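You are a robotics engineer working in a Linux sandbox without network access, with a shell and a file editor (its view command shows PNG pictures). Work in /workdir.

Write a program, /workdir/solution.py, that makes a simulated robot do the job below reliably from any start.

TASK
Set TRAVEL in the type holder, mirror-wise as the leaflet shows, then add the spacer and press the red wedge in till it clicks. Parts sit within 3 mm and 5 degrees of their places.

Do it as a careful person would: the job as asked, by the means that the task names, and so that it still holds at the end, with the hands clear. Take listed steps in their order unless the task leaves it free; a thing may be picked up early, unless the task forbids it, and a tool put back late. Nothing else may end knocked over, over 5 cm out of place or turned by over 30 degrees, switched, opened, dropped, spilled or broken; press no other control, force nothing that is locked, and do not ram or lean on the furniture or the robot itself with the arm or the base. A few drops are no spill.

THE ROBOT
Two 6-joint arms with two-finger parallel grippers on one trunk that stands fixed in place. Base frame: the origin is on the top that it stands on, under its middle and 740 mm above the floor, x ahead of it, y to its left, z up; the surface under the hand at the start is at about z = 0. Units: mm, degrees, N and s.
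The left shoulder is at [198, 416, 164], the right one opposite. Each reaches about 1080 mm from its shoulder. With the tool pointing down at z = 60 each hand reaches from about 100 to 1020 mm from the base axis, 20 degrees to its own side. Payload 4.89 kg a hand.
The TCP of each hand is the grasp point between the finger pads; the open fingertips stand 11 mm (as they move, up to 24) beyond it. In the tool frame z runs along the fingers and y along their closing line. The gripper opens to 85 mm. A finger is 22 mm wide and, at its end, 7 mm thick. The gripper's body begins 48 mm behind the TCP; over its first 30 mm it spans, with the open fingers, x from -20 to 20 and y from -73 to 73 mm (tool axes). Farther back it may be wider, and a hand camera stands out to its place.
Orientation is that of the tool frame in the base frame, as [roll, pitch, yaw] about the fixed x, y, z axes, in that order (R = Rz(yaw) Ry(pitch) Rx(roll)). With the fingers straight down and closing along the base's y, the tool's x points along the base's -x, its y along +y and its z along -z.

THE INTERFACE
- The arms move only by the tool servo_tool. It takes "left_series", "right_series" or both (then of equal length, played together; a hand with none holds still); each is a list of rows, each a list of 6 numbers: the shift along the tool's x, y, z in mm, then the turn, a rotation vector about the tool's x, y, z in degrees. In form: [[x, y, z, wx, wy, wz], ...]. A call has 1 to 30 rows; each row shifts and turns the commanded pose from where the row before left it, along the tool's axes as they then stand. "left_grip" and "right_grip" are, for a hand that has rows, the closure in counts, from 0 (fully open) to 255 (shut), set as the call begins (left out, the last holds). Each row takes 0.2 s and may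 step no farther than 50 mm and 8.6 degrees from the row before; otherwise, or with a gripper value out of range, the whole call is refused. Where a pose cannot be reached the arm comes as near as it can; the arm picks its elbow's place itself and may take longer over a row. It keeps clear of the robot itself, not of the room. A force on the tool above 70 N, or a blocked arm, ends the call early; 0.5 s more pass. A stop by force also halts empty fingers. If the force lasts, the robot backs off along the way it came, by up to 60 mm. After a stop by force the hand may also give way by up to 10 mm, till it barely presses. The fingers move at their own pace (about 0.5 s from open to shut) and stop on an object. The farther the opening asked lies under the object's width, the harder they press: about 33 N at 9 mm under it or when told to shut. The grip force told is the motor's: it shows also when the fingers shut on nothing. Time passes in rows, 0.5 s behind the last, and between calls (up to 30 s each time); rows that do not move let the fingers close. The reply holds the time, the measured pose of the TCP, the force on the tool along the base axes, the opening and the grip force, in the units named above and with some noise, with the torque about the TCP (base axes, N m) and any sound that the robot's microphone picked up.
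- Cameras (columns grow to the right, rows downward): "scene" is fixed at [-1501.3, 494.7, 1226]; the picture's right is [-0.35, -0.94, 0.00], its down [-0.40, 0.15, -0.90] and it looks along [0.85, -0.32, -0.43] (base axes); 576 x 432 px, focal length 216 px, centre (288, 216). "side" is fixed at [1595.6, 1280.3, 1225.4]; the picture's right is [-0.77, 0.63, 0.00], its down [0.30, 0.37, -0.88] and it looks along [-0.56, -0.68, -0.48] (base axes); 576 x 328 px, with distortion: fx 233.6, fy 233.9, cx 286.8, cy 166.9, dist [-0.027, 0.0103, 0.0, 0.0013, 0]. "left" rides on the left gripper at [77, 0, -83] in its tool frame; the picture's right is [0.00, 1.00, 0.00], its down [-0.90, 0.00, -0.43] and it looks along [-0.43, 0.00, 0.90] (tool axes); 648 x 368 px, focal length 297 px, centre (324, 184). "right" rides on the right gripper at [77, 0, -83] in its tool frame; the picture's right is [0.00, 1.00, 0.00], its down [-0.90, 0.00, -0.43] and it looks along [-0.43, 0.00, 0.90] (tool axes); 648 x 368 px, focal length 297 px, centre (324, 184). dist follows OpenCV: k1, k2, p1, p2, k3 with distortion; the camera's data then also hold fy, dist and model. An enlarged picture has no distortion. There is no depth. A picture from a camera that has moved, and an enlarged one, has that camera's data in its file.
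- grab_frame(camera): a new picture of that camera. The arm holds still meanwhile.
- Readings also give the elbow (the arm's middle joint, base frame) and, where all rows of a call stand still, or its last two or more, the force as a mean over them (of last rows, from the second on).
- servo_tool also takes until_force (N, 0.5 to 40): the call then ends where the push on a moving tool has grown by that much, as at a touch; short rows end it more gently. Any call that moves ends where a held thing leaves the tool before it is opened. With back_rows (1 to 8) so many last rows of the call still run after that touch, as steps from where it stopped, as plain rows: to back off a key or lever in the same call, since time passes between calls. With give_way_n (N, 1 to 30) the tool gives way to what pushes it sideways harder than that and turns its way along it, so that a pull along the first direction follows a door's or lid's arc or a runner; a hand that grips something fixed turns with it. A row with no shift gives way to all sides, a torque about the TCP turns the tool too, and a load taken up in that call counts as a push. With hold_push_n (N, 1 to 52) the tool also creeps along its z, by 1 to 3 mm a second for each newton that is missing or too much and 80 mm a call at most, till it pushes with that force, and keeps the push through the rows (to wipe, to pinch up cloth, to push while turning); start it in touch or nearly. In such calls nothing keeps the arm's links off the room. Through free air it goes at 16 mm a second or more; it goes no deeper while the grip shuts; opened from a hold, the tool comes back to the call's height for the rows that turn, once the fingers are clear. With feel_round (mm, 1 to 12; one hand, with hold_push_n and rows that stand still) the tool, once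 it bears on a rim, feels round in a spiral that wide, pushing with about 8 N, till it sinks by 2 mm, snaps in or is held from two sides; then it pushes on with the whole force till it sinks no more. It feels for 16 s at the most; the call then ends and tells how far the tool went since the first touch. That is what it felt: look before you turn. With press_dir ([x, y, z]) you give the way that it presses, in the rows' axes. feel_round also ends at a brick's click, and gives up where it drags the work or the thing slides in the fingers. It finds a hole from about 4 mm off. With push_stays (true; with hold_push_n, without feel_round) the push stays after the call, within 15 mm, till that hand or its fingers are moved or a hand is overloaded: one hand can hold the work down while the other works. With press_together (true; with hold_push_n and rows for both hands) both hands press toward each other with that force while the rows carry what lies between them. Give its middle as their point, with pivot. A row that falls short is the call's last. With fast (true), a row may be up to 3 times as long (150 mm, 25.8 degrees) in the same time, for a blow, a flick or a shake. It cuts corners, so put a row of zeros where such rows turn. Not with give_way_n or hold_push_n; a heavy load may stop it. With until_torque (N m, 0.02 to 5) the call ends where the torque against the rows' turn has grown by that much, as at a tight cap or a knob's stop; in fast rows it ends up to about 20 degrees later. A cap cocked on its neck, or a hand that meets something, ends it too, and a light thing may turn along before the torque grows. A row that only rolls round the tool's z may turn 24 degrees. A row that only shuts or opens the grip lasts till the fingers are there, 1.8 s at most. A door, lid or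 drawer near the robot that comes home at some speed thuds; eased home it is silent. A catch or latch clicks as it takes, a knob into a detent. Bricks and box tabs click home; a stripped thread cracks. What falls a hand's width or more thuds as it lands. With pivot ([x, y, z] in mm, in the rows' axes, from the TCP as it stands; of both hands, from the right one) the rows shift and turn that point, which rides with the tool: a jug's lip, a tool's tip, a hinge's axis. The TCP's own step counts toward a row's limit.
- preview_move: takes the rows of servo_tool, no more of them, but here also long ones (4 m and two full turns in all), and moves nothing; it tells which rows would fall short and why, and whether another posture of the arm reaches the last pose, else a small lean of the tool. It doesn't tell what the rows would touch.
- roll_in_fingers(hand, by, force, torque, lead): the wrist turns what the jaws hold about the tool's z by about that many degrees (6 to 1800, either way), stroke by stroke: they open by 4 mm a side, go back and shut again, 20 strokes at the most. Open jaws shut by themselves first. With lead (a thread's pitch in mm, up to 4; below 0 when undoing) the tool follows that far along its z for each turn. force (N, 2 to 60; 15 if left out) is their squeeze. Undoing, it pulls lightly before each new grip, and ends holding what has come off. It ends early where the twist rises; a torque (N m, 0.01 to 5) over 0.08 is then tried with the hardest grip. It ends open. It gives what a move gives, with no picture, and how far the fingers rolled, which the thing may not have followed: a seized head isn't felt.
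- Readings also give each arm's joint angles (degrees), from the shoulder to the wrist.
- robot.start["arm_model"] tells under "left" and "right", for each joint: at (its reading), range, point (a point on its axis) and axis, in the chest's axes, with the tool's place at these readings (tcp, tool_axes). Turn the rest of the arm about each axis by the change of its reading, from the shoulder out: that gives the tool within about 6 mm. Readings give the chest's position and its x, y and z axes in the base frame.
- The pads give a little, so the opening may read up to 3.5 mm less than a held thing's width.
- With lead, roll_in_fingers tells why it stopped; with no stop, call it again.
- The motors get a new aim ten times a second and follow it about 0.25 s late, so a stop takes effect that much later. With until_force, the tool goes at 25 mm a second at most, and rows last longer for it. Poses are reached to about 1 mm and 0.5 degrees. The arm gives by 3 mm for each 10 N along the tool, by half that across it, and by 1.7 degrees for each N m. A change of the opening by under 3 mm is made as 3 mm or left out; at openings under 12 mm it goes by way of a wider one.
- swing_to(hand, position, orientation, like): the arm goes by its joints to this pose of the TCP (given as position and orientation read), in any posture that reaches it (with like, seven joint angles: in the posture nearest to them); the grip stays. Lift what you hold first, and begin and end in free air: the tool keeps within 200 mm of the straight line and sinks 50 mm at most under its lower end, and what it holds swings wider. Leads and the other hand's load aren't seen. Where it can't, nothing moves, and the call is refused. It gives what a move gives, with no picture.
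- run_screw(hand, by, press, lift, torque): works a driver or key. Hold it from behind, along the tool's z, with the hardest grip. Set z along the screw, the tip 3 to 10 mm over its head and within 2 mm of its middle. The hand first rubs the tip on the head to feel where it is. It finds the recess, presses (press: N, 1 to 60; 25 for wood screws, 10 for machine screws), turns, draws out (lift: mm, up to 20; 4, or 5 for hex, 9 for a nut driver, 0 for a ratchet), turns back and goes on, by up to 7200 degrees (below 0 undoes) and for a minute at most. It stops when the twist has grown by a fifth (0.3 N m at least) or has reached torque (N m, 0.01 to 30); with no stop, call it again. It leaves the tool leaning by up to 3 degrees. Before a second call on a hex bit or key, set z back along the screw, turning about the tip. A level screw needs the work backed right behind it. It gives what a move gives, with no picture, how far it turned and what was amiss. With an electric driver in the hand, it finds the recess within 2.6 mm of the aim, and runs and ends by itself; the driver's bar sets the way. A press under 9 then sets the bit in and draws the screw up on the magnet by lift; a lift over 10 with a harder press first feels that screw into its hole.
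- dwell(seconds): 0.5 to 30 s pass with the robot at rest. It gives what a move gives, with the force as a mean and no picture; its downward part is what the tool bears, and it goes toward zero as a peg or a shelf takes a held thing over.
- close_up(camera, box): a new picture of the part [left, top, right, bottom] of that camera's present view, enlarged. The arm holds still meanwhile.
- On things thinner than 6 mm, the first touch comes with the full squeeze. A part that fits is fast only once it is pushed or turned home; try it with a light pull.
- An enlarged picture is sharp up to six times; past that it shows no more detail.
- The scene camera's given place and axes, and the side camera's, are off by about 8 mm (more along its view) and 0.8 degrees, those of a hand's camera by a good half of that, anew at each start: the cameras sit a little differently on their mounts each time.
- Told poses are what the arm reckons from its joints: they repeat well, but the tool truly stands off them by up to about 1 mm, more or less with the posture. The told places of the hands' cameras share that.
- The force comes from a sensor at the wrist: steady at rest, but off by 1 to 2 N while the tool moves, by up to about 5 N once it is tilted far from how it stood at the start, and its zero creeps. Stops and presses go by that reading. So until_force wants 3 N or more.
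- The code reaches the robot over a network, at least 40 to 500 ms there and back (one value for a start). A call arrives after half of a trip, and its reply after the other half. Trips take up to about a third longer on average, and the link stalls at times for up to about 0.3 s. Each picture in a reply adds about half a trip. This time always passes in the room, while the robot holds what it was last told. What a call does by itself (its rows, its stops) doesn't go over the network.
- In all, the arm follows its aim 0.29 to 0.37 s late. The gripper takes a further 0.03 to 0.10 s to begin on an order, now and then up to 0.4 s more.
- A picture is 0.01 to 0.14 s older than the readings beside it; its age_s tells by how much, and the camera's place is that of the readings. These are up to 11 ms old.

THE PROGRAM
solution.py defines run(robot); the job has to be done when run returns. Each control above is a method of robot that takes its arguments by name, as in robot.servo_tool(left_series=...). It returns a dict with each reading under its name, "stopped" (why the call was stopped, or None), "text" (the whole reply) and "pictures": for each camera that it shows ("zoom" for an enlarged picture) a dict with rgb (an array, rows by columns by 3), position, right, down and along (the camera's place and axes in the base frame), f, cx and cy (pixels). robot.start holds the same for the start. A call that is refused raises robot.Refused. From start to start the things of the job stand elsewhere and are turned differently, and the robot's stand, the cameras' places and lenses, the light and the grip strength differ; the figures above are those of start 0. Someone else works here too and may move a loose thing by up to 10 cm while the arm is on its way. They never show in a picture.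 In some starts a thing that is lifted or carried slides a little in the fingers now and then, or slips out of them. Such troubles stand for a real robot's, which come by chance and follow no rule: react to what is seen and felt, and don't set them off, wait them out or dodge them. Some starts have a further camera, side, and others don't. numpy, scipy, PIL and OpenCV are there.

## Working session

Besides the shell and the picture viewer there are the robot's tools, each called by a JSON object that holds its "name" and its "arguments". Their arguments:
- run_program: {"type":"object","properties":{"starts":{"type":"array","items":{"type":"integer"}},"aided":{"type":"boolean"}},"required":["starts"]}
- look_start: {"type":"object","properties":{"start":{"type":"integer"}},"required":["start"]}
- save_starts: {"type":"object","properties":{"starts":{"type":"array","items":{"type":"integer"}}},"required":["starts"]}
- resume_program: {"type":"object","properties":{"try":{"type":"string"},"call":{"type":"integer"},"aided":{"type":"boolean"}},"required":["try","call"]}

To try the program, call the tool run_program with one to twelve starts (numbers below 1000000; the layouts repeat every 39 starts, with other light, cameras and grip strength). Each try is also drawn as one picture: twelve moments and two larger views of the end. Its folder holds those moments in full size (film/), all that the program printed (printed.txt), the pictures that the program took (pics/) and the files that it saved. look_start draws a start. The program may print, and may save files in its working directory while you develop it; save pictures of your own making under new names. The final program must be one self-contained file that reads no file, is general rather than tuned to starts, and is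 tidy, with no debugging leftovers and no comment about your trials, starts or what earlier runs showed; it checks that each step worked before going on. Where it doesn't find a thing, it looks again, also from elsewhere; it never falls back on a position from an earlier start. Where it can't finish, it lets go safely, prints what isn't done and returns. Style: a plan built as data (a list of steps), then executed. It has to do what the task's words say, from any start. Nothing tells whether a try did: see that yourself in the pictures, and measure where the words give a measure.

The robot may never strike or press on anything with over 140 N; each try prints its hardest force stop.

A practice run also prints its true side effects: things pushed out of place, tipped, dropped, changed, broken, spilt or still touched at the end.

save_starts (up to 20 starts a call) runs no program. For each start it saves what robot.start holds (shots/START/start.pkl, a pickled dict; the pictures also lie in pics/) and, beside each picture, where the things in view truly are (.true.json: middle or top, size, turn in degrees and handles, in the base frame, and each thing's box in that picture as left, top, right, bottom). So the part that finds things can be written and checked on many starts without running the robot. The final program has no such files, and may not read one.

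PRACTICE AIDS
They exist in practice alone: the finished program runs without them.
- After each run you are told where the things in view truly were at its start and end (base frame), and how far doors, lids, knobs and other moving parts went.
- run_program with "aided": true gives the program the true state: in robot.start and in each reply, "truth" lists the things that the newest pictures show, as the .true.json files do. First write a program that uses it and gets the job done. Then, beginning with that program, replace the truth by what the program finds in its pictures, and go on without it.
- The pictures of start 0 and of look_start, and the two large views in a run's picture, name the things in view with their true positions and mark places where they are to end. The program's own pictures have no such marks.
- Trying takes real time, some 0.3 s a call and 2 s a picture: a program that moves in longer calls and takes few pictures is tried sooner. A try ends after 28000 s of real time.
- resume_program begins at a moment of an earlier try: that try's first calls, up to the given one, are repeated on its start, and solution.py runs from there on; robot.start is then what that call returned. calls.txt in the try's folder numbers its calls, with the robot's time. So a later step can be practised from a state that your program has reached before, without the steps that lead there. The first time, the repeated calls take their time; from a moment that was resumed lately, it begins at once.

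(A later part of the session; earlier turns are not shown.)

{"name": "run_program", "arguments": {"starts": [234,235,236,237,238,239,240,241,242,243,244,245]}}

```text
start 234: the program ran to its end; ended at 472 s after 254 calls; force stops 0; side effects: none; picture: runs/046_start234/film.png
truly, at the start (base frame, mm): brass letter t type middle [277.0, 689.0, 17.0], turned -72.0 degrees; brass letter r type middle [356.0, 582.0, 17.0], turned 108.0 degrees; brass letter a type middle [359.0, 715.0, 17.0], turned 108.0 degrees; brass letter v type middle [289.0, 649.0, 17.0], turned -72.0 degrees; brass letter e type middle [371.0, 675.0, 17.0], turned -72.0 degrees; brass letter l type middle [318.0, 702.0, 17.0], turned 18.0 degrees; steel spacer middle [364.0, 285.0, 10.0], turned -24.0 degrees; red locking wedge middle [198.0, 204.0, 4.0], turned -65.0 degrees; wooden palm middle [420.0, -163.0, 57.0], turned -90.0 degrees; passport cover middle [410.0, 85.0, 5.0], turned -94.0 degrees; foil order slip middle [535.0, 80.0, 0.0], turned -96.0 degrees; wooden thumb middle [285.0, -39.0, 44.0], turned -90.0 degrees; medium wooden finger middle [285.0, -89.0, 50.0], turned -90.0 degrees; palm block middle [420.0, -168.0, 15.0], turned -90.0 degrees; short wooden finger middle [285.0, -135.0, 42.0], turned -90.0 degrees; long wooden finger middle [285.0, -181.0, 56.0], turned -90.0 degrees
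truly, at the end (base frame, mm): brass letter t type middle [320.0, 340.0, 38.0], turned -90.0 degrees; brass letter r type middle [320.0, 356.0, 38.0], turned -90.0 degrees; brass letter a type middle [320.0, 372.0, 38.0], turned -90.0 degrees; brass letter v type middle [320.0, 388.0, 38.0], turned -90.0 degrees; brass letter e type middle [320.0, 404.0, 38.0], turned -90.0 degrees; brass letter l type middle [320.0, 418.0, 38.0], turned -90.0 degrees; steel spacer middle [320.0, 431.0, 36.0], turned 90.0 degrees; red locking wedge middle [320.0, 446.0, 37.0], turned -90.0 degrees; brass letter y type middle [315.0, 569.0, 17.0], turned -72.0 degrees; brass letter w type middle [302.0, 609.0, 17.0], turned 108.0 degrees; brass letter k type middle [397.0, 595.0, 17.0], turned 18.0 degrees; brass letter p type middle [343.0, 622.0, 17.0], turned -72.0 degrees; brass letter f type middle [384.0, 635.0, 17.0], turned -72.0 degrees; type case middle [337.0, 642.0, 6.0], turned -72.0 degrees; brass letter n type middle [330.0, 662.0, 17.0], turned -72.0 degrees; foil stamp leaflet middle [580.0, 458.0, 133.0], turned -93.0 degrees
TRAVEL is set and the wedge has clicked in.

start 235: the program ran to its end; ended at 428 s after 257 calls; force stops 0; side effects: none; picture: runs/046_start235/film.png
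truly, at the start (base frame, mm): brass letter t type middle [357.0, 439.0, 17.0], turned -106.0 degrees; brass letter r type middle [364.0, 306.0, 17.0], turned 74.0 degrees; brass letter a type middle [440.0, 415.0, 17.0], turned 74.0 degrees; brass letter v type middle [346.0, 399.0, 17.0], turned -106.0 degrees; brass letter e type middle [428.0, 375.0, 17.0], turned -106.0 degrees; brass letter l type middle [398.0, 427.0, 17.0], turned -16.0 degrees; brass letter n type middle [387.0, 387.0, 17.0], turned -106.0 degrees; type case middle [381.0, 367.0, 6.0], turned -106.0 degrees; brass letter p type middle [375.0, 347.0, 17.0], turned -106.0 degrees; brass letter f type middle [417.0, 335.0, 17.0], turned -106.0 degrees; brass letter w type middle [334.0, 358.0, 17.0], turned 74.0 degrees; brass letter k type middle [405.0, 294.0, 17.0], turned -16.0 degrees
truly, at the end (base frame, mm): brass letter t type middle [219.0, 120.0, 38.0], turned -135.0 degrees; brass letter r type middle [230.0, 131.0, 38.0], turned -135.0 degrees; brass letter a type middle [242.0, 143.0, 38.0], turned -135.0 degrees; brass letter v type middle [254.0, 154.0, 38.0], turned -135.0 degrees; brass letter e type middle [264.0, 165.0, 38.0], turned -135.0 degrees; brass letter l type middle [275.0, 176.0, 38.0], turned -135.0 degrees; steel spacer middle [284.0, 185.0, 36.0], turned -135.0 degrees; red locking wedge middle [294.0, 195.0, 37.0], turned -135.0 degrees; foil stamp leaflet middle [461.0, 89.0, 133.0], turned -137.0 degrees; brass letter y type middle [323.0, 318.0, 17.0], turned -106.0 degrees; brass letter k type middle [405.0, 294.0, 17.0], turned -16.0 degrees; brass letter w type middle [334.0, 358.0, 17.0], turned 74.0 degrees; brass letter p type middle [375.0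, 347.0, 17.0], turned -106.0 degrees; brass letter f type middle [417.0, 335.0, 17.0], turned -106.0 degrees; type case middle [381.0, 367.0, 6.0], turned -106.0 degrees; brass letter n type middle [387.0, 387.0, 17.0], turned -106.0 degrees
TRAVEL is set and the wedge has clicked in.

start 236: the program ran to its end; ended at 519 s after 269 calls; force stops 0; side effects: none; picture: runs/046_start236/film.png
truly, at the start (base frame, mm): brass letter t type middle [263.0, 558.0, 17.0], turned -84.0 degrees; brass letter a type middle [348.0, 567.0, 17.0], turned 96.0 degrees; brass letter v type middle [267.0, 516.0, 17.0], turned -84.0 degrees; brass letter e type middle [353.0, 525.0, 17.0], turned -84.0 degrees; brass letter l type middle [305.0, 562.0, 17.0], turned 6.0 degrees; steel spacer middle [216.0, 238.0, 10.0], turned -114.0 degrees; red locking wedge middle [143.0, 201.0, 4.0], turned 156.0 degrees; passport cover middle [410.0, -15.0, 5.0], turned -94.0 degrees; wooden thumb middle [285.0, -139.0, 44.0], turned -90.0 degrees; foil order slip middle [535.0, -20.0, 0.0], turned -96.0 degrees; medium wooden finger middle [285.0, -189.0, 50.0], turned -90.0 degrees; short wooden finger middle [285.0, -235.0, 42.0], turned -90.0 degrees; wooden palm middle [420.0, -263.0, 57.0], turned -90.0 degrees; long wooden finger middle [285.0, -281.0, 56.0], turned -90.0 degrees; finger block middle [285.0, -235.0, 10.0], turned -90.0 degrees; palm block middle [420.0, -268.0, 15.0], turned -90.0 degrees
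truly, at the end (base frame, mm): brass letter t type middle [320.0, 240.0, 38.0], turned -90.0 degrees; brass letter r type middle [320.0, 256.0, 38.0], turned -90.0 degrees; brass letter a type middle [320.0, 272.0, 38.0], turned -90.0 degrees; brass letter v type middle [320.0, 288.0, 38.0], turned -90.0 degrees; brass letter e type middle [320.0, 304.0, 38.0], turned -90.0 degrees; brass letter l type middle [320.0, 318.0, 38.0], turned -90.0 degrees; steel spacer middle [320.0, 331.0, 36.0], turned 90.0 degrees; red locking wedge middle [320.0, 346.0, 37.0], turned -90.0 degrees; brass letter y type middle [276.0, 432.0, 17.0], turned -84.0 degrees; brass letter k type middle [362.0, 442.0, 17.0], turned 6.0 degrees; brass letter w type middle [272.0, 474.0, 17.0], turned 96.0 degrees; brass letter p type middle [315.0, 479.0, 17.0], turned -84.0 degrees; foil stamp leaflet middle [527.0, 393.0, 133.0], turned -89.0 degrees; brass letter f type middle [357.0, 483.0, 17.0], turned -84.0 degrees; type case middle [312.0, 500.0, 6.0], turned -84.0 degrees; brass letter n type middle [310.0, 520.0, 17.0], turned -84.0 degrees
TRAVEL is set and the wedge has clicked in.

start 237: the program ran to its end; ended at 575 s after 257 calls; force stops 0; side effects: none; picture: runs/046_start237/film.png
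truly, at the start (base frame, mm): brass letter t type middle [293.0, 618.0, 17.0], turned -79.0 degrees; brass letter r type middle [359.0, 503.0, 17.0], turned 101.0 degrees; brass letter a type middle [378.0, 635.0, 17.0], turned 101.0 degrees; brass letter v type middle [301.0, 577.0, 17.0], turned -79.0 degrees; brass letter e type middle [386.0, 593.0, 17.0], turned -79.0 degrees; brass letter l type middle [336.0, 626.0, 17.0], turned 11.0 degrees; passport cover middle [410.0, 35.0, 5.0], turned -94.0 degrees; foil order slip middle [535.0, 30.0, 0.0], turned -96.0 degrees; foil stamp leaflet middle [609.0, 339.0, 133.0], turned -92.0 degrees; wooden palm middle [420.0, -213.0, 57.0], turned -90.0 degrees; palm block middle [420.0, -218.0, 15.0], turned -90.0 degrees; finger block middle [285.0, -185.0, 10.0], turned -90.0 degrees
truly, at the end (base frame, mm): brass letter t type middle [320.0, 290.0, 38.0], turned -90.0 degrees; brass letter r type middle [320.0, 306.0, 38.0], turned -90.0 degrees; brass letter a type middle [320.0, 322.0, 38.0], turned -90.0 degrees; brass letter v type middle [320.0, 338.0, 38.0], turned -90.0 degrees; brass letter e type middle [320.0, 354.0, 38.0], turned -90.0 degrees; brass letter l type middle [320.0, 368.0, 38.0], turned -90.0 degrees; steel spacer middle [320.0, 381.0, 36.0], turned 90.0 degrees; red locking wedge middle [320.0, 396.0, 37.0], turned -90.0 degrees; brass letter y type middle [317.0, 495.0, 17.0], turned -79.0 degrees; brass letter k type middle [402.0, 511.0, 17.0], turned 11.0 degrees; brass letter w type middle [309.0, 536.0, 17.0], turned 101.0 degrees; brass letter p type middle [351.0, 544.0, 17.0], turned -79.0 degrees; brass letter f type middle [394.0, 552.0, 17.0], turned -79.0 degrees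; type case middle [347.0, 565.0, 6.0], turned -79.0 degrees; foil stamp leaflet middle [609.0, 339.0, 133.0], turned -92.0 degrees; brass letter n type middle [343.0, 585.0, 17.0], turned -79.0 degrees
TRAVEL is set and the wedge has clicked in.

start 238: the program ran to its end; ended at 704 s after 326 calls; force stops 0; side effects: none; picture: runs/046_start238/film.png
truly, at the start (base frame, mm): brass letter t type middle [368.0, 606.0, 17.0], turned -94.0 degrees; brass letter r type middle [403.0, 477.0, 17.0], turned 86.0 degrees; brass letter a type middle [454.0, 600.0, 17.0], turned 86.0 degrees; brass letter v type middle [366.0, 564.0, 17.0], turned -94.0 degrees; brass letter e type middle [452.0, 558.0, 17.0], turned -94.0 degrees; brass letter l type middle [411.0, 603.0, 17.0], turned -4.0 degrees; passport cover middle [410.0, -15.0, 5.0], turned -94.0 degrees; foil order slip middle [535.0, -20.0, 0.0], turned -96.0 degrees; foil stamp leaflet middle [614.0, 294.0, 133.0], turned -89.0 degrees; wooden thumb middle [285.0, -139.0, 44.0], turned -90.0 degrees; medium wooden finger middle [285.0, -189.0, 50.0], turned -90.0 degrees; wooden palm middle [420.0, -263.0, 57.0], turned -90.0 degrees; short wooden finger middle [285.0, -235.0, 42.0], turned -90.0 degrees; palm block middle [420.0, -268.0, 15.0], turned -90.0 degrees; finger block middle [285.0, -235.0, 10.0], turned -90.0 degrees; long wooden finger middle [285.0, -281.0, 56.0], turned -90.0 degrees
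truly, at the end (base frame, mm): brass letter t type middle [320.0, 240.0, 38.0], turned -90.0 degrees; brass letter r type middle [320.0, 256.0, 38.0], turned -90.0 degrees; brass letter a type middle [320.0, 272.0, 38.0], turned -90.0 degrees; brass letter v type middle [320.0, 288.0, 38.0], turned -90.0 degrees; brass letter e type middle [320.0, 304.0, 38.0], turned -90.0 degrees; brass letter l type middle [320.0, 318.0, 38.0], turned -90.0 degrees; steel spacer middle [320.0, 331.0, 36.0], turned -90.0 degrees; red locking wedge middle [320.0, 346.0, 37.0], turned -90.0 degrees; brass letter y type middle [360.0, 480.0, 17.0], turned -94.0 degrees; brass letter k type middle [446.0, 474.0, 17.0], turned -4.0 degrees; brass letter w type middle [363.0, 522.0, 17.0], turned 86.0 degrees; brass letter p type middle [406.0, 519.0, 17.0], turned -94.0 degrees; foil stamp leaflet middle [614.0, 294.0, 133.0], turned -89.0 degrees; brass letter f type middle [449.0, 516.0, 17.0], turned -94.0 degrees; type case middle [407.0, 540.0, 6.0], turned -94.0 degrees; brass letter n type middle [409.0, 561.0, 17.0], turned -94.0 degrees
set the E: stopped in row 6 (left hand): the held thing left the tool; the commanded pose is now the measured one
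set the wedge: the fingers met something on the way down
set the wedge: stopped in row 6 (right hand): the held thing left the tool; the commanded pose is now the measured one
TRAVEL is set and the wedge has clicked in.

start 239: the program ran to its end; ended at 539 s after 277 calls; force stops 0; side effects: none; picture: runs/046_start239/film.png
truly, at the start (base frame, mm): brass letter t type middle [337.0, 424.0, 17.0], turned -105.0 degrees; brass letter r type middle [346.0, 291.0, 17.0], turned 75.0 degrees; brass letter a type middle [420.0, 402.0, 17.0], turned 75.0 degrees; brass letter v type middle [326.0, 383.0, 17.0], turned -105.0 degrees; brass letter e type middle [409.0, 361.0, 17.0], turned -105.0 degrees; brass letter l type middle [379.0, 413.0, 17.0], turned -15.0 degrees; steel spacer middle [110.0, 215.0, 10.0], turned 41.0 degrees; red locking wedge middle [214.0, 51.0, 4.0], turned 69.0 degrees; brass letter n type middle [368.0, 372.0, 17.0], turned -105.0 degrees; brass letter f type middle [399.0, 320.0, 17.0], turned -105.0 degrees; brass letter p type middle [357.0, 331.0, 17.0], turned -105.0 degrees; type case middle [363.0, 352.0, 6.0], turned -105.0 degrees; brass letter w type middle [316.0, 343.0, 17.0], turned 75.0 degrees; brass letter k type middle [388.0, 280.0, 17.0], turned -15.0 degrees; brass letter y type middle [305.0, 302.0, 17.0], turned -105.0 degrees; foil stamp leaflet middle [418.0, 36.0, 133.0], turned -134.0 degrees
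truly, at the end (base frame, mm): brass letter t type middle [219.0, 120.0, 38.0], turned -135.0 degrees; brass letter r type middle [230.0, 131.0, 38.0], turned -135.0 degrees; brass letter a type middle [242.0, 143.0, 38.0], turned -135.0 degrees; brass letter v type middle [254.0, 154.0, 38.0], turned -135.0 degrees; brass letter e type middle [264.0, 165.0, 38.0], turned -135.0 degrees; brass letter l type middle [274.0, 176.0, 38.0], turned -135.0 degrees; steel spacer middle [284.0, 185.0, 36.0], turned -135.0 degrees; red locking wedge middle [294.0, 195.0, 37.0], turned -135.0 degrees; foil stamp leaflet middle [418.0, 36.0, 133.0], turned -134.0 degrees; brass letter y type middle [305.0, 302.0, 17.0], turned -105.0 degrees; brass letter k type middle [388.0, 280.0, 17.0], turned -15.0 degrees; brass letter w type middle [316.0, 343.0, 17.0], turned 75.0 degrees; brass letter p type middle [357.0, 331.0, 17.0], turned -105.0 degrees; brass letter f type middle [399.0, 320.0, 17.0], turned -105.0 degrees; type case middle [363.0, 352.0, 6.0], turned -105.0 degrees; brass letter n type middle [368.0, 372.0, 17.0], turned -105.0 degrees
TRAVEL is set and the wedge has clicked in.

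start 240: the program ran to its end; ended at 524 s after 273 calls; force stops 0; side effects: none; picture: runs/046_start240/film.png
truly, at the start (base frame, mm): brass letter t type middle [286.0, 651.0, 17.0], turned -88.0 degrees; brass letter r type middle [334.0, 527.0, 17.0], turned 92.0 degrees; brass letter a type middle [372.0, 655.0, 17.0], turned 92.0 degrees; brass letter v type middle [287.0, 609.0, 17.0], turned -88.0 degrees; brass letter e type middle [373.0, 613.0, 17.0], turned -88.0 degrees; brass letter l type middle [329.0, 653.0, 17.0], turned 2.0 degrees; passport cover middle [410.0, 35.0, 5.0], turned -94.0 degrees; foil order slip middle [535.0, 30.0, 0.0], turned -96.0 degrees; wooden palm middle [420.0, -213.0, 57.0], turned -90.0 degrees; palm block middle [420.0, -218.0, 15.0], turned -90.0 degrees; foil stamp leaflet middle [574.0, 381.0, 133.0], turned -99.0 degrees; finger block middle [285.0, -185.0, 10.0], turned -90.0 degrees; brass letter n type middle [330.0, 611.0, 17.0], turned -88.0 degrees
truly, at the end (base frame, mm): brass letter t type middle [320.0, 290.0, 38.0], turned -90.0 degrees; brass letter r type middle [320.0, 306.0, 38.0], turned -90.0 degrees; brass letter a type middle [320.0, 322.0, 38.0], turned -90.0 degrees; brass letter v type middle [320.0, 338.0, 38.0], turned -90.0 degrees; brass letter e type middle [320.0, 354.0, 38.0], turned -90.0 degrees; brass letter l type middle [320.0, 368.0, 38.0], turned -90.0 degrees; steel spacer middle [320.0, 382.0, 36.0], turned -90.0 degrees; red locking wedge middle [320.0, 396.0, 37.0], turned -91.0 degrees; brass letter y type middle [291.0, 525.0, 17.0], turned -88.0 degrees; brass letter k type middle [377.0, 529.0, 17.0], turned 2.0 degrees; foil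 stamp leaflet middle [574.0, 381.0, 133.0], turned -99.0 degrees; brass letter p type middle [332.0, 569.0, 17.0], turned -88.0 degrees; brass letter w type middle [289.0, 567.0, 17.0], turned 92.0 degrees; brass letter f type middle [375.0, 571.0, 17.0], turned -88.0 degrees; type case middle [331.0, 590.0, 6.0], turned -88.0 degrees; brass letter n type middle [330.0, 611.0, 17.0], turned -88.0 degrees
TRAVEL is set and the wedge has clicked in.

start 241: the program ran to its end; ended at 679 s after 316 calls; force stops 0; side effects: none; picture: runs/046_start241/film.png
truly, at the start (base frame, mm): brass letter t type middle [298.0, 586.0, 17.0], turned -84.0 degrees; brass letter r type middle [355.0, 465.0, 17.0], turned 96.0 degrees; brass letter a type middle [384.0, 595.0, 17.0], turned 96.0 degrees; brass letter v type middle [303.0, 544.0, 17.0], turned -84.0 degrees; brass letter e type middle [388.0, 553.0, 17.0], turned -84.0 degrees; brass letter l type middle [341.0, 590.0, 17.0], turned 6.0 degrees; passport cover middle [410.0, 35.0, 5.0], turned -94.0 degrees; foil order slip middle [535.0, 30.0, 0.0], turned -96.0 degrees; wooden palm middle [420.0, -213.0, 57.0], turned -90.0 degrees; palm block middle [420.0, -218.0, 15.0], turned -90.0 degrees; finger block middle [285.0, -185.0, 10.0], turned -90.0 degrees; foil stamp leaflet middle [564.0, 399.0, 133.0], turned -88.0 degrees
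truly, at the end (base frame, mm): brass letter t type middle [320.0, 290.0, 38.0], turned -90.0 degrees; brass letter r type middle [320.0, 306.0, 38.0], turned -90.0 degrees; brass letter a type middle [320.0, 322.0, 38.0], turned -90.0 degrees; brass letter v type middle [320.0, 338.0, 38.0], turned -90.0 degrees; brass letter e type middle [320.0, 354.0, 38.0], turned -90.0 degrees; brass letter l type middle [320.0, 368.0, 38.0], turned -90.0 degrees; steel spacer middle [320.0, 381.0, 36.0], turned -90.0 degrees; red locking wedge middle [320.0, 396.0, 37.0], turned -90.0 degrees; brass letter y type middle [312.0, 460.0, 17.0], turned -84.0 degrees; brass letter k type middle [398.0, 470.0, 17.0], turned 6.0 degrees; brass letter w type middle [307.0, 502.0, 17.0], turned 96.0 degrees; brass letter p type middle [350.0, 507.0, 17.0], turned -84.0 degrees; brass letter f type middle [393.0, 512.0, 17.0], turned -84.0 degrees; type case middle [348.0, 528.0, 6.0], turned -84.0 degrees; foil stamp leaflet middle [564.0, 399.0, 133.0], turned -88.0 degrees; brass letter n type middle [346.0, 549.0, 17.0], turned -84.0 degrees
set the V: the fingers are 4.1 mm apart: the part is not squarely between them
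TRAVEL is set and the wedge has clicked in.

start 242: the program ran to its end; ended at 638 s after 378 calls; force stops 0; side effects: none; picture: runs/046_start242/film.png
truly, at the start (base frame, mm): brass letter t type middle [457.0, 347.0, 17.0], turned -153.0 degrees; brass letter r type middle [363.0, 252.0, 17.0], turned 27.0 degrees; brass letter a type middle [495.0, 271.0, 17.0], turned 27.0 degrees; brass letter v type middle [419.0, 329.0, 17.0], turned -153.0 degrees; brass letter e type middle [458.0, 252.0, 17.0], turned -153.0 degrees; brass letter l type middle [476.0, 309.0, 17.0], turned -63.0 degrees; red locking wedge middle [131.0, -4.0, 4.0], turned 95.0 degrees; brass letter n type middle [438.0, 290.0, 17.0], turned -153.0 degrees; brass letter w type middle [382.0, 310.0, 17.0], turned 27.0 degrees; foil stamp leaflet middle [504.0, 13.0, 133.0], turned -133.0 degrees; brass letter p type middle [401.0, 271.0, 17.0], turned -153.0 degrees; type case middle [420.0, 281.0, 6.0], turned -153.0 degrees; brass letter y type middle [344.0, 291.0, 17.0], turned -153.0 degrees; brass letter f type middle [420.0, 233.0, 17.0], turned -153.0 degrees; brass letter k type middle [383.0, 214.0, 17.0], turned -63.0 degrees
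truly, at the end (base frame, mm): brass letter t type middle [219.0, 120.0, 38.0], turned -135.0 degrees; brass letter r type middle [230.0, 131.0, 38.0], turned -135.0 degrees; brass letter a type middle [242.0, 143.0, 38.0], turned -135.0 degrees; brass letter v type middle [253.0, 155.0, 38.0], turned -135.0 degrees; brass letter e type middle [264.0, 165.0, 38.0], turned -135.0 degrees; brass letter l type middle [275.0, 175.0, 38.0], turned -135.0 degrees; steel spacer middle [284.0, 185.0, 36.0], turned -135.0 degrees; red locking wedge middle [294.0, 195.0, 37.0], turned -135.0 degrees; brass letter k type middle [383.0, 214.0, 17.0], turned -63.0 degrees; brass letter y type middle [344.0, 291.0, 17.0], turned -153.0 degrees; brass letter f type middle [418.0, 236.0, 17.0], turned -154.0 degrees; brass letter p type middle [401.0, 271.0, 17.0], turned -153.0 degrees; brass letter w type middle [382.0, 310.0, 17.0], turned 27.0 degrees; type case middle [420.0, 281.0, 6.0], turned -153.0 degrees; brass letter n type middle [439.0, 290.0, 17.0], turned -153.0 degrees; foil stamp leaflet middle [504.0, 13.0, 133.0], turned -133.0 degrees
set the A: stopped in row 10 (left hand): the held thing left the tool; the commanded pose is now the measured one
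set the V: stopped in row 6 (left hand): the held thing left the tool; the commanded pose is now the measured one
set the V: stopped in row 6 (left hand): the held thing left the tool; the commanded pose is now the measured one
TRAVEL is set and the wedge has clicked in.

start 243: the program ran to its end; ended at 529 s after 278 calls; force stops 0; side effects: none; picture: runs/046_start243/film.png
truly, at the start (base frame, mm): brass letter t type middle [271.0, 671.0, 17.0], turned -86.0 degrees; brass letter r type middle [322.0, 549.0, 17.0], turned 94.0 degrees; brass letter a type middle [356.0, 677.0, 17.0], turned 94.0 degrees; brass letter v type middle [273.0, 629.0, 17.0], turned -86.0 degrees; brass letter e type middle [359.0, 635.0, 17.0], turned -86.0 degrees; brass letter l type middle [314.0, 674.0, 17.0], turned 4.0 degrees; passport cover middle [410.0, 35.0, 5.0], turned -94.0 degrees; foil order slip middle [535.0, 30.0, 0.0], turned -96.0 degrees; wooden palm middle [420.0, -213.0, 57.0], turned -90.0 degrees; palm block middle [420.0, -218.0, 15.0], turned -90.0 degrees; foil stamp leaflet middle [585.0, 372.0, 133.0], turned -92.0 degrees; finger block middle [285.0, -185.0, 10.0], turned -90.0 degrees; brass letter n type middle [316.0, 632.0, 17.0], turned -86.0 degrees
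truly, at the end (base frame, mm): brass letter t type middle [320.0, 290.0, 38.0], turned -90.0 degrees; brass letter r type middle [320.0, 306.0, 38.0], turned -90.0 degrees; brass letter a type middle [320.0, 322.0, 38.0], turned -90.0 degrees; brass letter v type middle [320.0, 338.0, 38.0], turned -90.0 degrees; brass letter e type middle [320.0, 354.0, 38.0], turned -90.0 degrees; brass letter l type middle [320.0, 368.0, 38.0], turned -90.0 degrees; steel spacer middle [320.0, 381.0, 36.0], turned -90.0 degrees; red locking wedge middle [320.0, 396.0, 37.0], turned -90.0 degrees; brass letter y type middle [279.0, 546.0, 17.0], turned -86.0 degrees; brass letter k type middle [365.0, 551.0, 17.0], turned 4.0 degrees; foil stamp leaflet middle [585.0, 372.0, 133.0], turned -92.0 degrees; brass letter p type middle [319.0, 590.0, 17.0], turned -86.0 degrees; brass letter w type middle [276.0, 588.0, 17.0], turned 94.0 degrees; brass letter f type middle [362.0, 593.0, 17.0], turned -86.0 degrees; type case middle [318.0, 611.0, 6.0], turned -86.0 degrees; brass letter n type middle [316.0, 632.0, 17.0], turned -86.0 degrees
TRAVEL is set and the wedge has clicked in.

start 244: the program ran to its end; ended at 616 s after 334 calls; force stops 0; side effects: none; picture: runs/046_start244/film.png
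truly, at the start (base frame, mm): brass letter t type middle [373.0, 462.0, 17.0], turned -144.0 degrees; brass letter a type middle [423.0, 392.0, 17.0], turned 36.0 degrees; brass letter v type middle [339.0, 437.0, 17.0], turned -144.0 degrees; brass letter e type middle [389.0, 368.0, 17.0], turned -144.0 degrees; brass letter l type middle [398.0, 427.0, 17.0], turned -54.0 degrees; brass letter n type middle [364.0, 403.0, 17.0], turned -144.0 degrees; type case middle [347.0, 390.0, 6.0], turned -144.0 degrees; brass letter f type middle [355.0, 343.0, 17.0], turned -144.0 degrees; foil stamp leaflet middle [479.0, 73.0, 133.0], turned -153.0 degrees
truly, at the end (base frame, mm): brass letter t type middle [219.0, 120.0, 38.0], turned -135.0 degrees; brass letter r type middle [230.0, 131.0, 38.0], turned -135.0 degrees; brass letter a type middle [242.0, 143.0, 38.0], turned -135.0 degrees; brass letter v type middle [253.0, 155.0, 38.0], turned -135.0 degrees; brass letter e type middle [264.0, 165.0, 38.0], turned -135.0 degrees; brass letter l type middle [275.0, 175.0, 38.0], turned -135.0 degrees; steel spacer middle [284.0, 185.0, 36.0], turned 45.0 degrees; red locking wedge middle [294.0, 195.0, 37.0], turned -135.0 degrees; brass letter k type middle [321.0, 319.0, 17.0], turned -54.0 degrees; foil stamp leaflet middle [479.0, 73.0, 133.0], turned -153.0 degrees; brass letter f type middle [355.0, 343.0, 17.0], turned -144.0 degrees; brass letter p type middle [330.0, 378.0, 17.0], turned -144.0 degrees; brass letter y type middle [270.0, 388.0, 17.0], turned -144.0 degrees; type case middle [347.0, 390.0, 6.0], turned -144.0 degrees; brass letter w type middle [305.0, 413.0, 17.0], turned 36.0 degrees; brass letter n type middle [364.0, 403.0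, 17.0], turned -144.0 degrees
set the spacer: stopped in row 6 (left hand): the held thing left the tool; the commanded pose is now the measured one
set the spacer: stopped in row 22 (left hand): the held thing left the tool; the commanded pose is now the measured one
TRAVEL is set and the wedge has clicked in.

start 245: the program ran to its end; ended at 578 s after 268 calls; force stops 0; side effects: none; picture: runs/046_start245/film.png
truly, at the start (base frame, mm): brass letter t type middle [378.0, 446.0, 17.0], turned -170.0 degrees; brass letter a type middle [393.0, 361.0, 17.0], turned 10.0 degrees; brass letter v type middle [337.0, 438.0, 17.0], turned -170.0 degrees; brass letter e type middle [352.0, 354.0, 17.0], turned -170.0 degrees; brass letter l type middle [386.0, 403.0, 17.0], turned -80.0 degrees; red locking wedge middle [265.0, 88.0, 4.0], turned 116.0 degrees; brass letter n type middle [344.0, 396.0, 17.0], turned -170.0 degrees; type case middle [324.0, 392.0, 6.0], turned -170.0 degrees; foil stamp leaflet middle [495.0, 55.0, 133.0], turned -150.0 degrees
truly, at the end (base frame, mm): brass letter t type middle [219.0, 120.0, 38.0], turned -135.0 degrees; brass letter r type middle [230.0, 131.0, 38.0], turned -135.0 degrees; brass letter a type middle [242.0, 143.0, 38.0], turned -135.0 degrees; brass letter v type middle [253.0, 155.0, 38.0], turned -135.0 degrees; brass letter e type middle [264.0, 165.0, 38.0], turned -135.0 degrees; brass letter l type middle [275.0, 175.0, 38.0], turned -135.0 degrees; steel spacer middle [284.0, 185.0, 36.0], turned -135.0 degrees; red locking wedge middle [294.0, 195.0, 37.0], turned -135.0 degrees; brass letter k type middle [269.0, 339.0, 17.0], turned -80.0 degrees; brass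 letter f type middle [311.0, 346.0, 17.0], turned -170.0 degrees; foil stamp leaflet middle [495.0, 55.0, 133.0], turned -150.0 degrees; brass letter p type middle [303.0, 389.0, 17.0], turned -170.0 degrees; type case middle [324.0, 392.0, 6.0], turned -170.0 degrees; brass letter n type middle [345.0, 396.0, 17.0], turned -170.0 degrees; brass letter y type middle [254.0, 424.0, 17.0], turned -170.0 degrees; brass letter w type middle [296.0, 431.0, 17.0], turned 10.0 degrees
TRAVEL is set and the wedge has clicked in.
```

View /workdir/runs/046_start242/film.png

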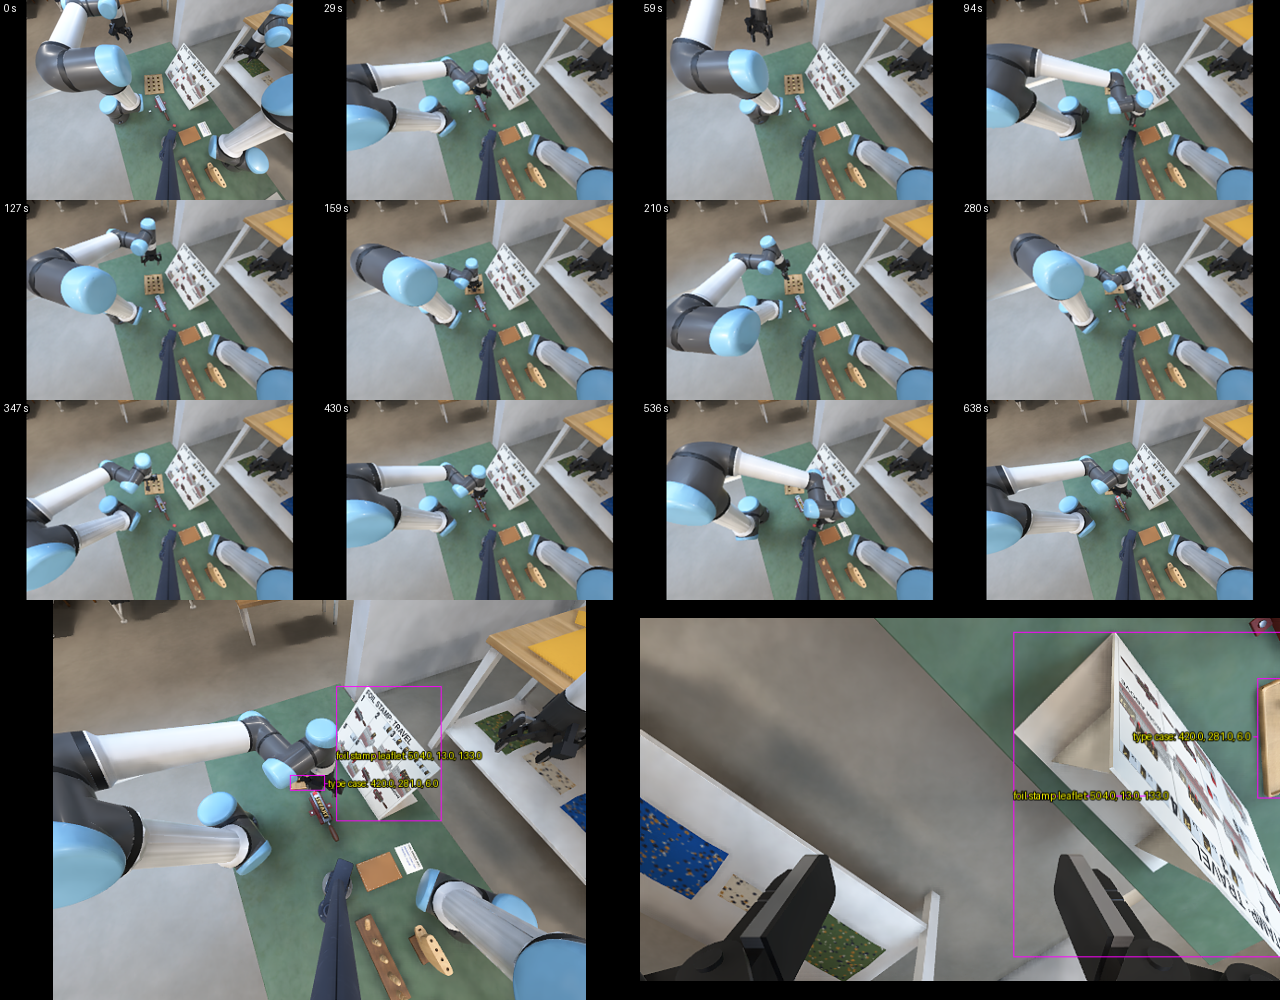

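```bash
cd /workdir; md5sum solution.py; ls runs/046_start242 runs/046_start242/film; ls runs/046_start242/pics | tail -4; ls runs/046_start238/pics | tail -4; tail -4 runs/046_start238/calls.txt | cut -c1-200; grep -c "left the tool" runs/046_start*/printed.txt
```

```text
00e0fe051ac01c7e9f77cade5820842a  solution.py
runs/046_start242:
calls.txt
film
film.png
pics
printed.txt
solution.py

runs/046_start242/film:
00_0s.png
01_29s.png
02_59s.png
03_94s.png
04_127s.png
05_159s.png
06_210s.png
07_280s.png
08_347s.png
09_430s.png
10_536s.png
11_638s.png
407_zoom.json
407_zoom.png
421_zoom.json
421_zoom.png
367_zoom.json
367_zoom.png
371_zoom.json
371_zoom.png
323 701.0 s servo_tool
324 702.4 s servo_tool
325 702.6 s close_up
326 703.8 s servo_tool
runs/046_start234/printed.txt:0
runs/046_start235/printed.txt:0
runs/046_start236/printed.txt:0
runs/046_start237/printed.txt:0
runs/046_start238/printed.txt:2
runs/046_start239/printed.txt:0
runs/046_start240/printed.txt:0
runs/046_start241/printed.txt:0
runs/046_start242/printed.txt:3
runs/046_start243/printed.txt:0
runs/046_start244/printed.txt:2
runs/046_start245/printed.txt:0
```

```bash
cd /workdir; python - <<'E'
import glob,re
from PIL import Image,ImageDraw
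W,H=432,245
im=Image.new('RGB',(W*3,H*4))
for i,s in enumerate(range(234,246)):
    f=sorted(glob.glob(f'runs/046_start{s}/pics/*_zoom.png'),key=lambda p:int(re.findall(r'(\d+)_zoom',p)[0]))[-1]
    t=Image.open(f).convert('RGB').resize((W,H),Image.LANCZOS); ImageDraw.Draw(t).text((4,4),str(s),fill='yellow')
    im.paste(t,(i%3*W,i//3*H))
im.save('/tmp/ends.png')
E
```

```text
(no output)
```

View /tmp/ends.png

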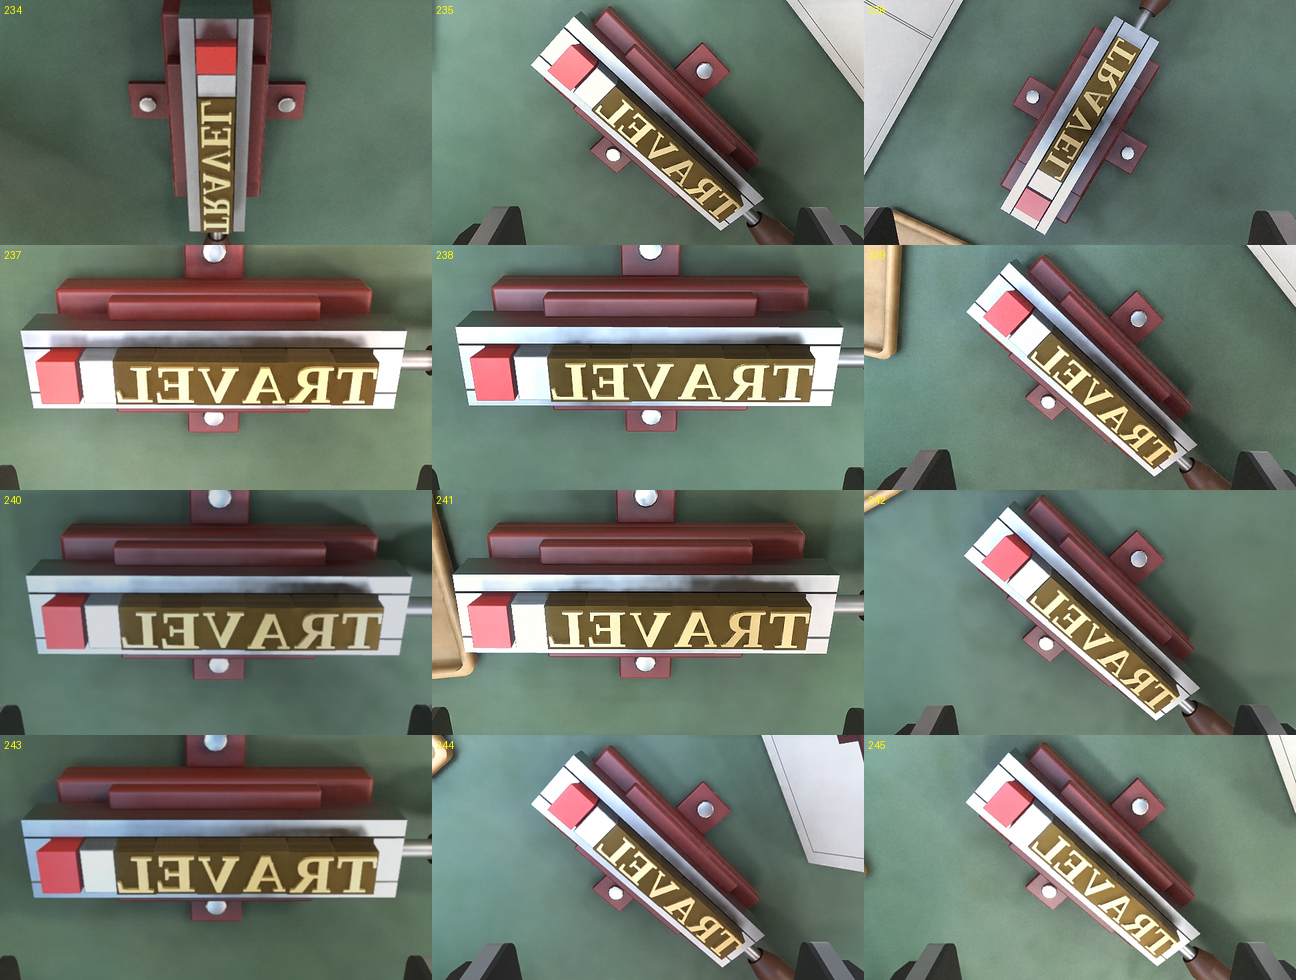

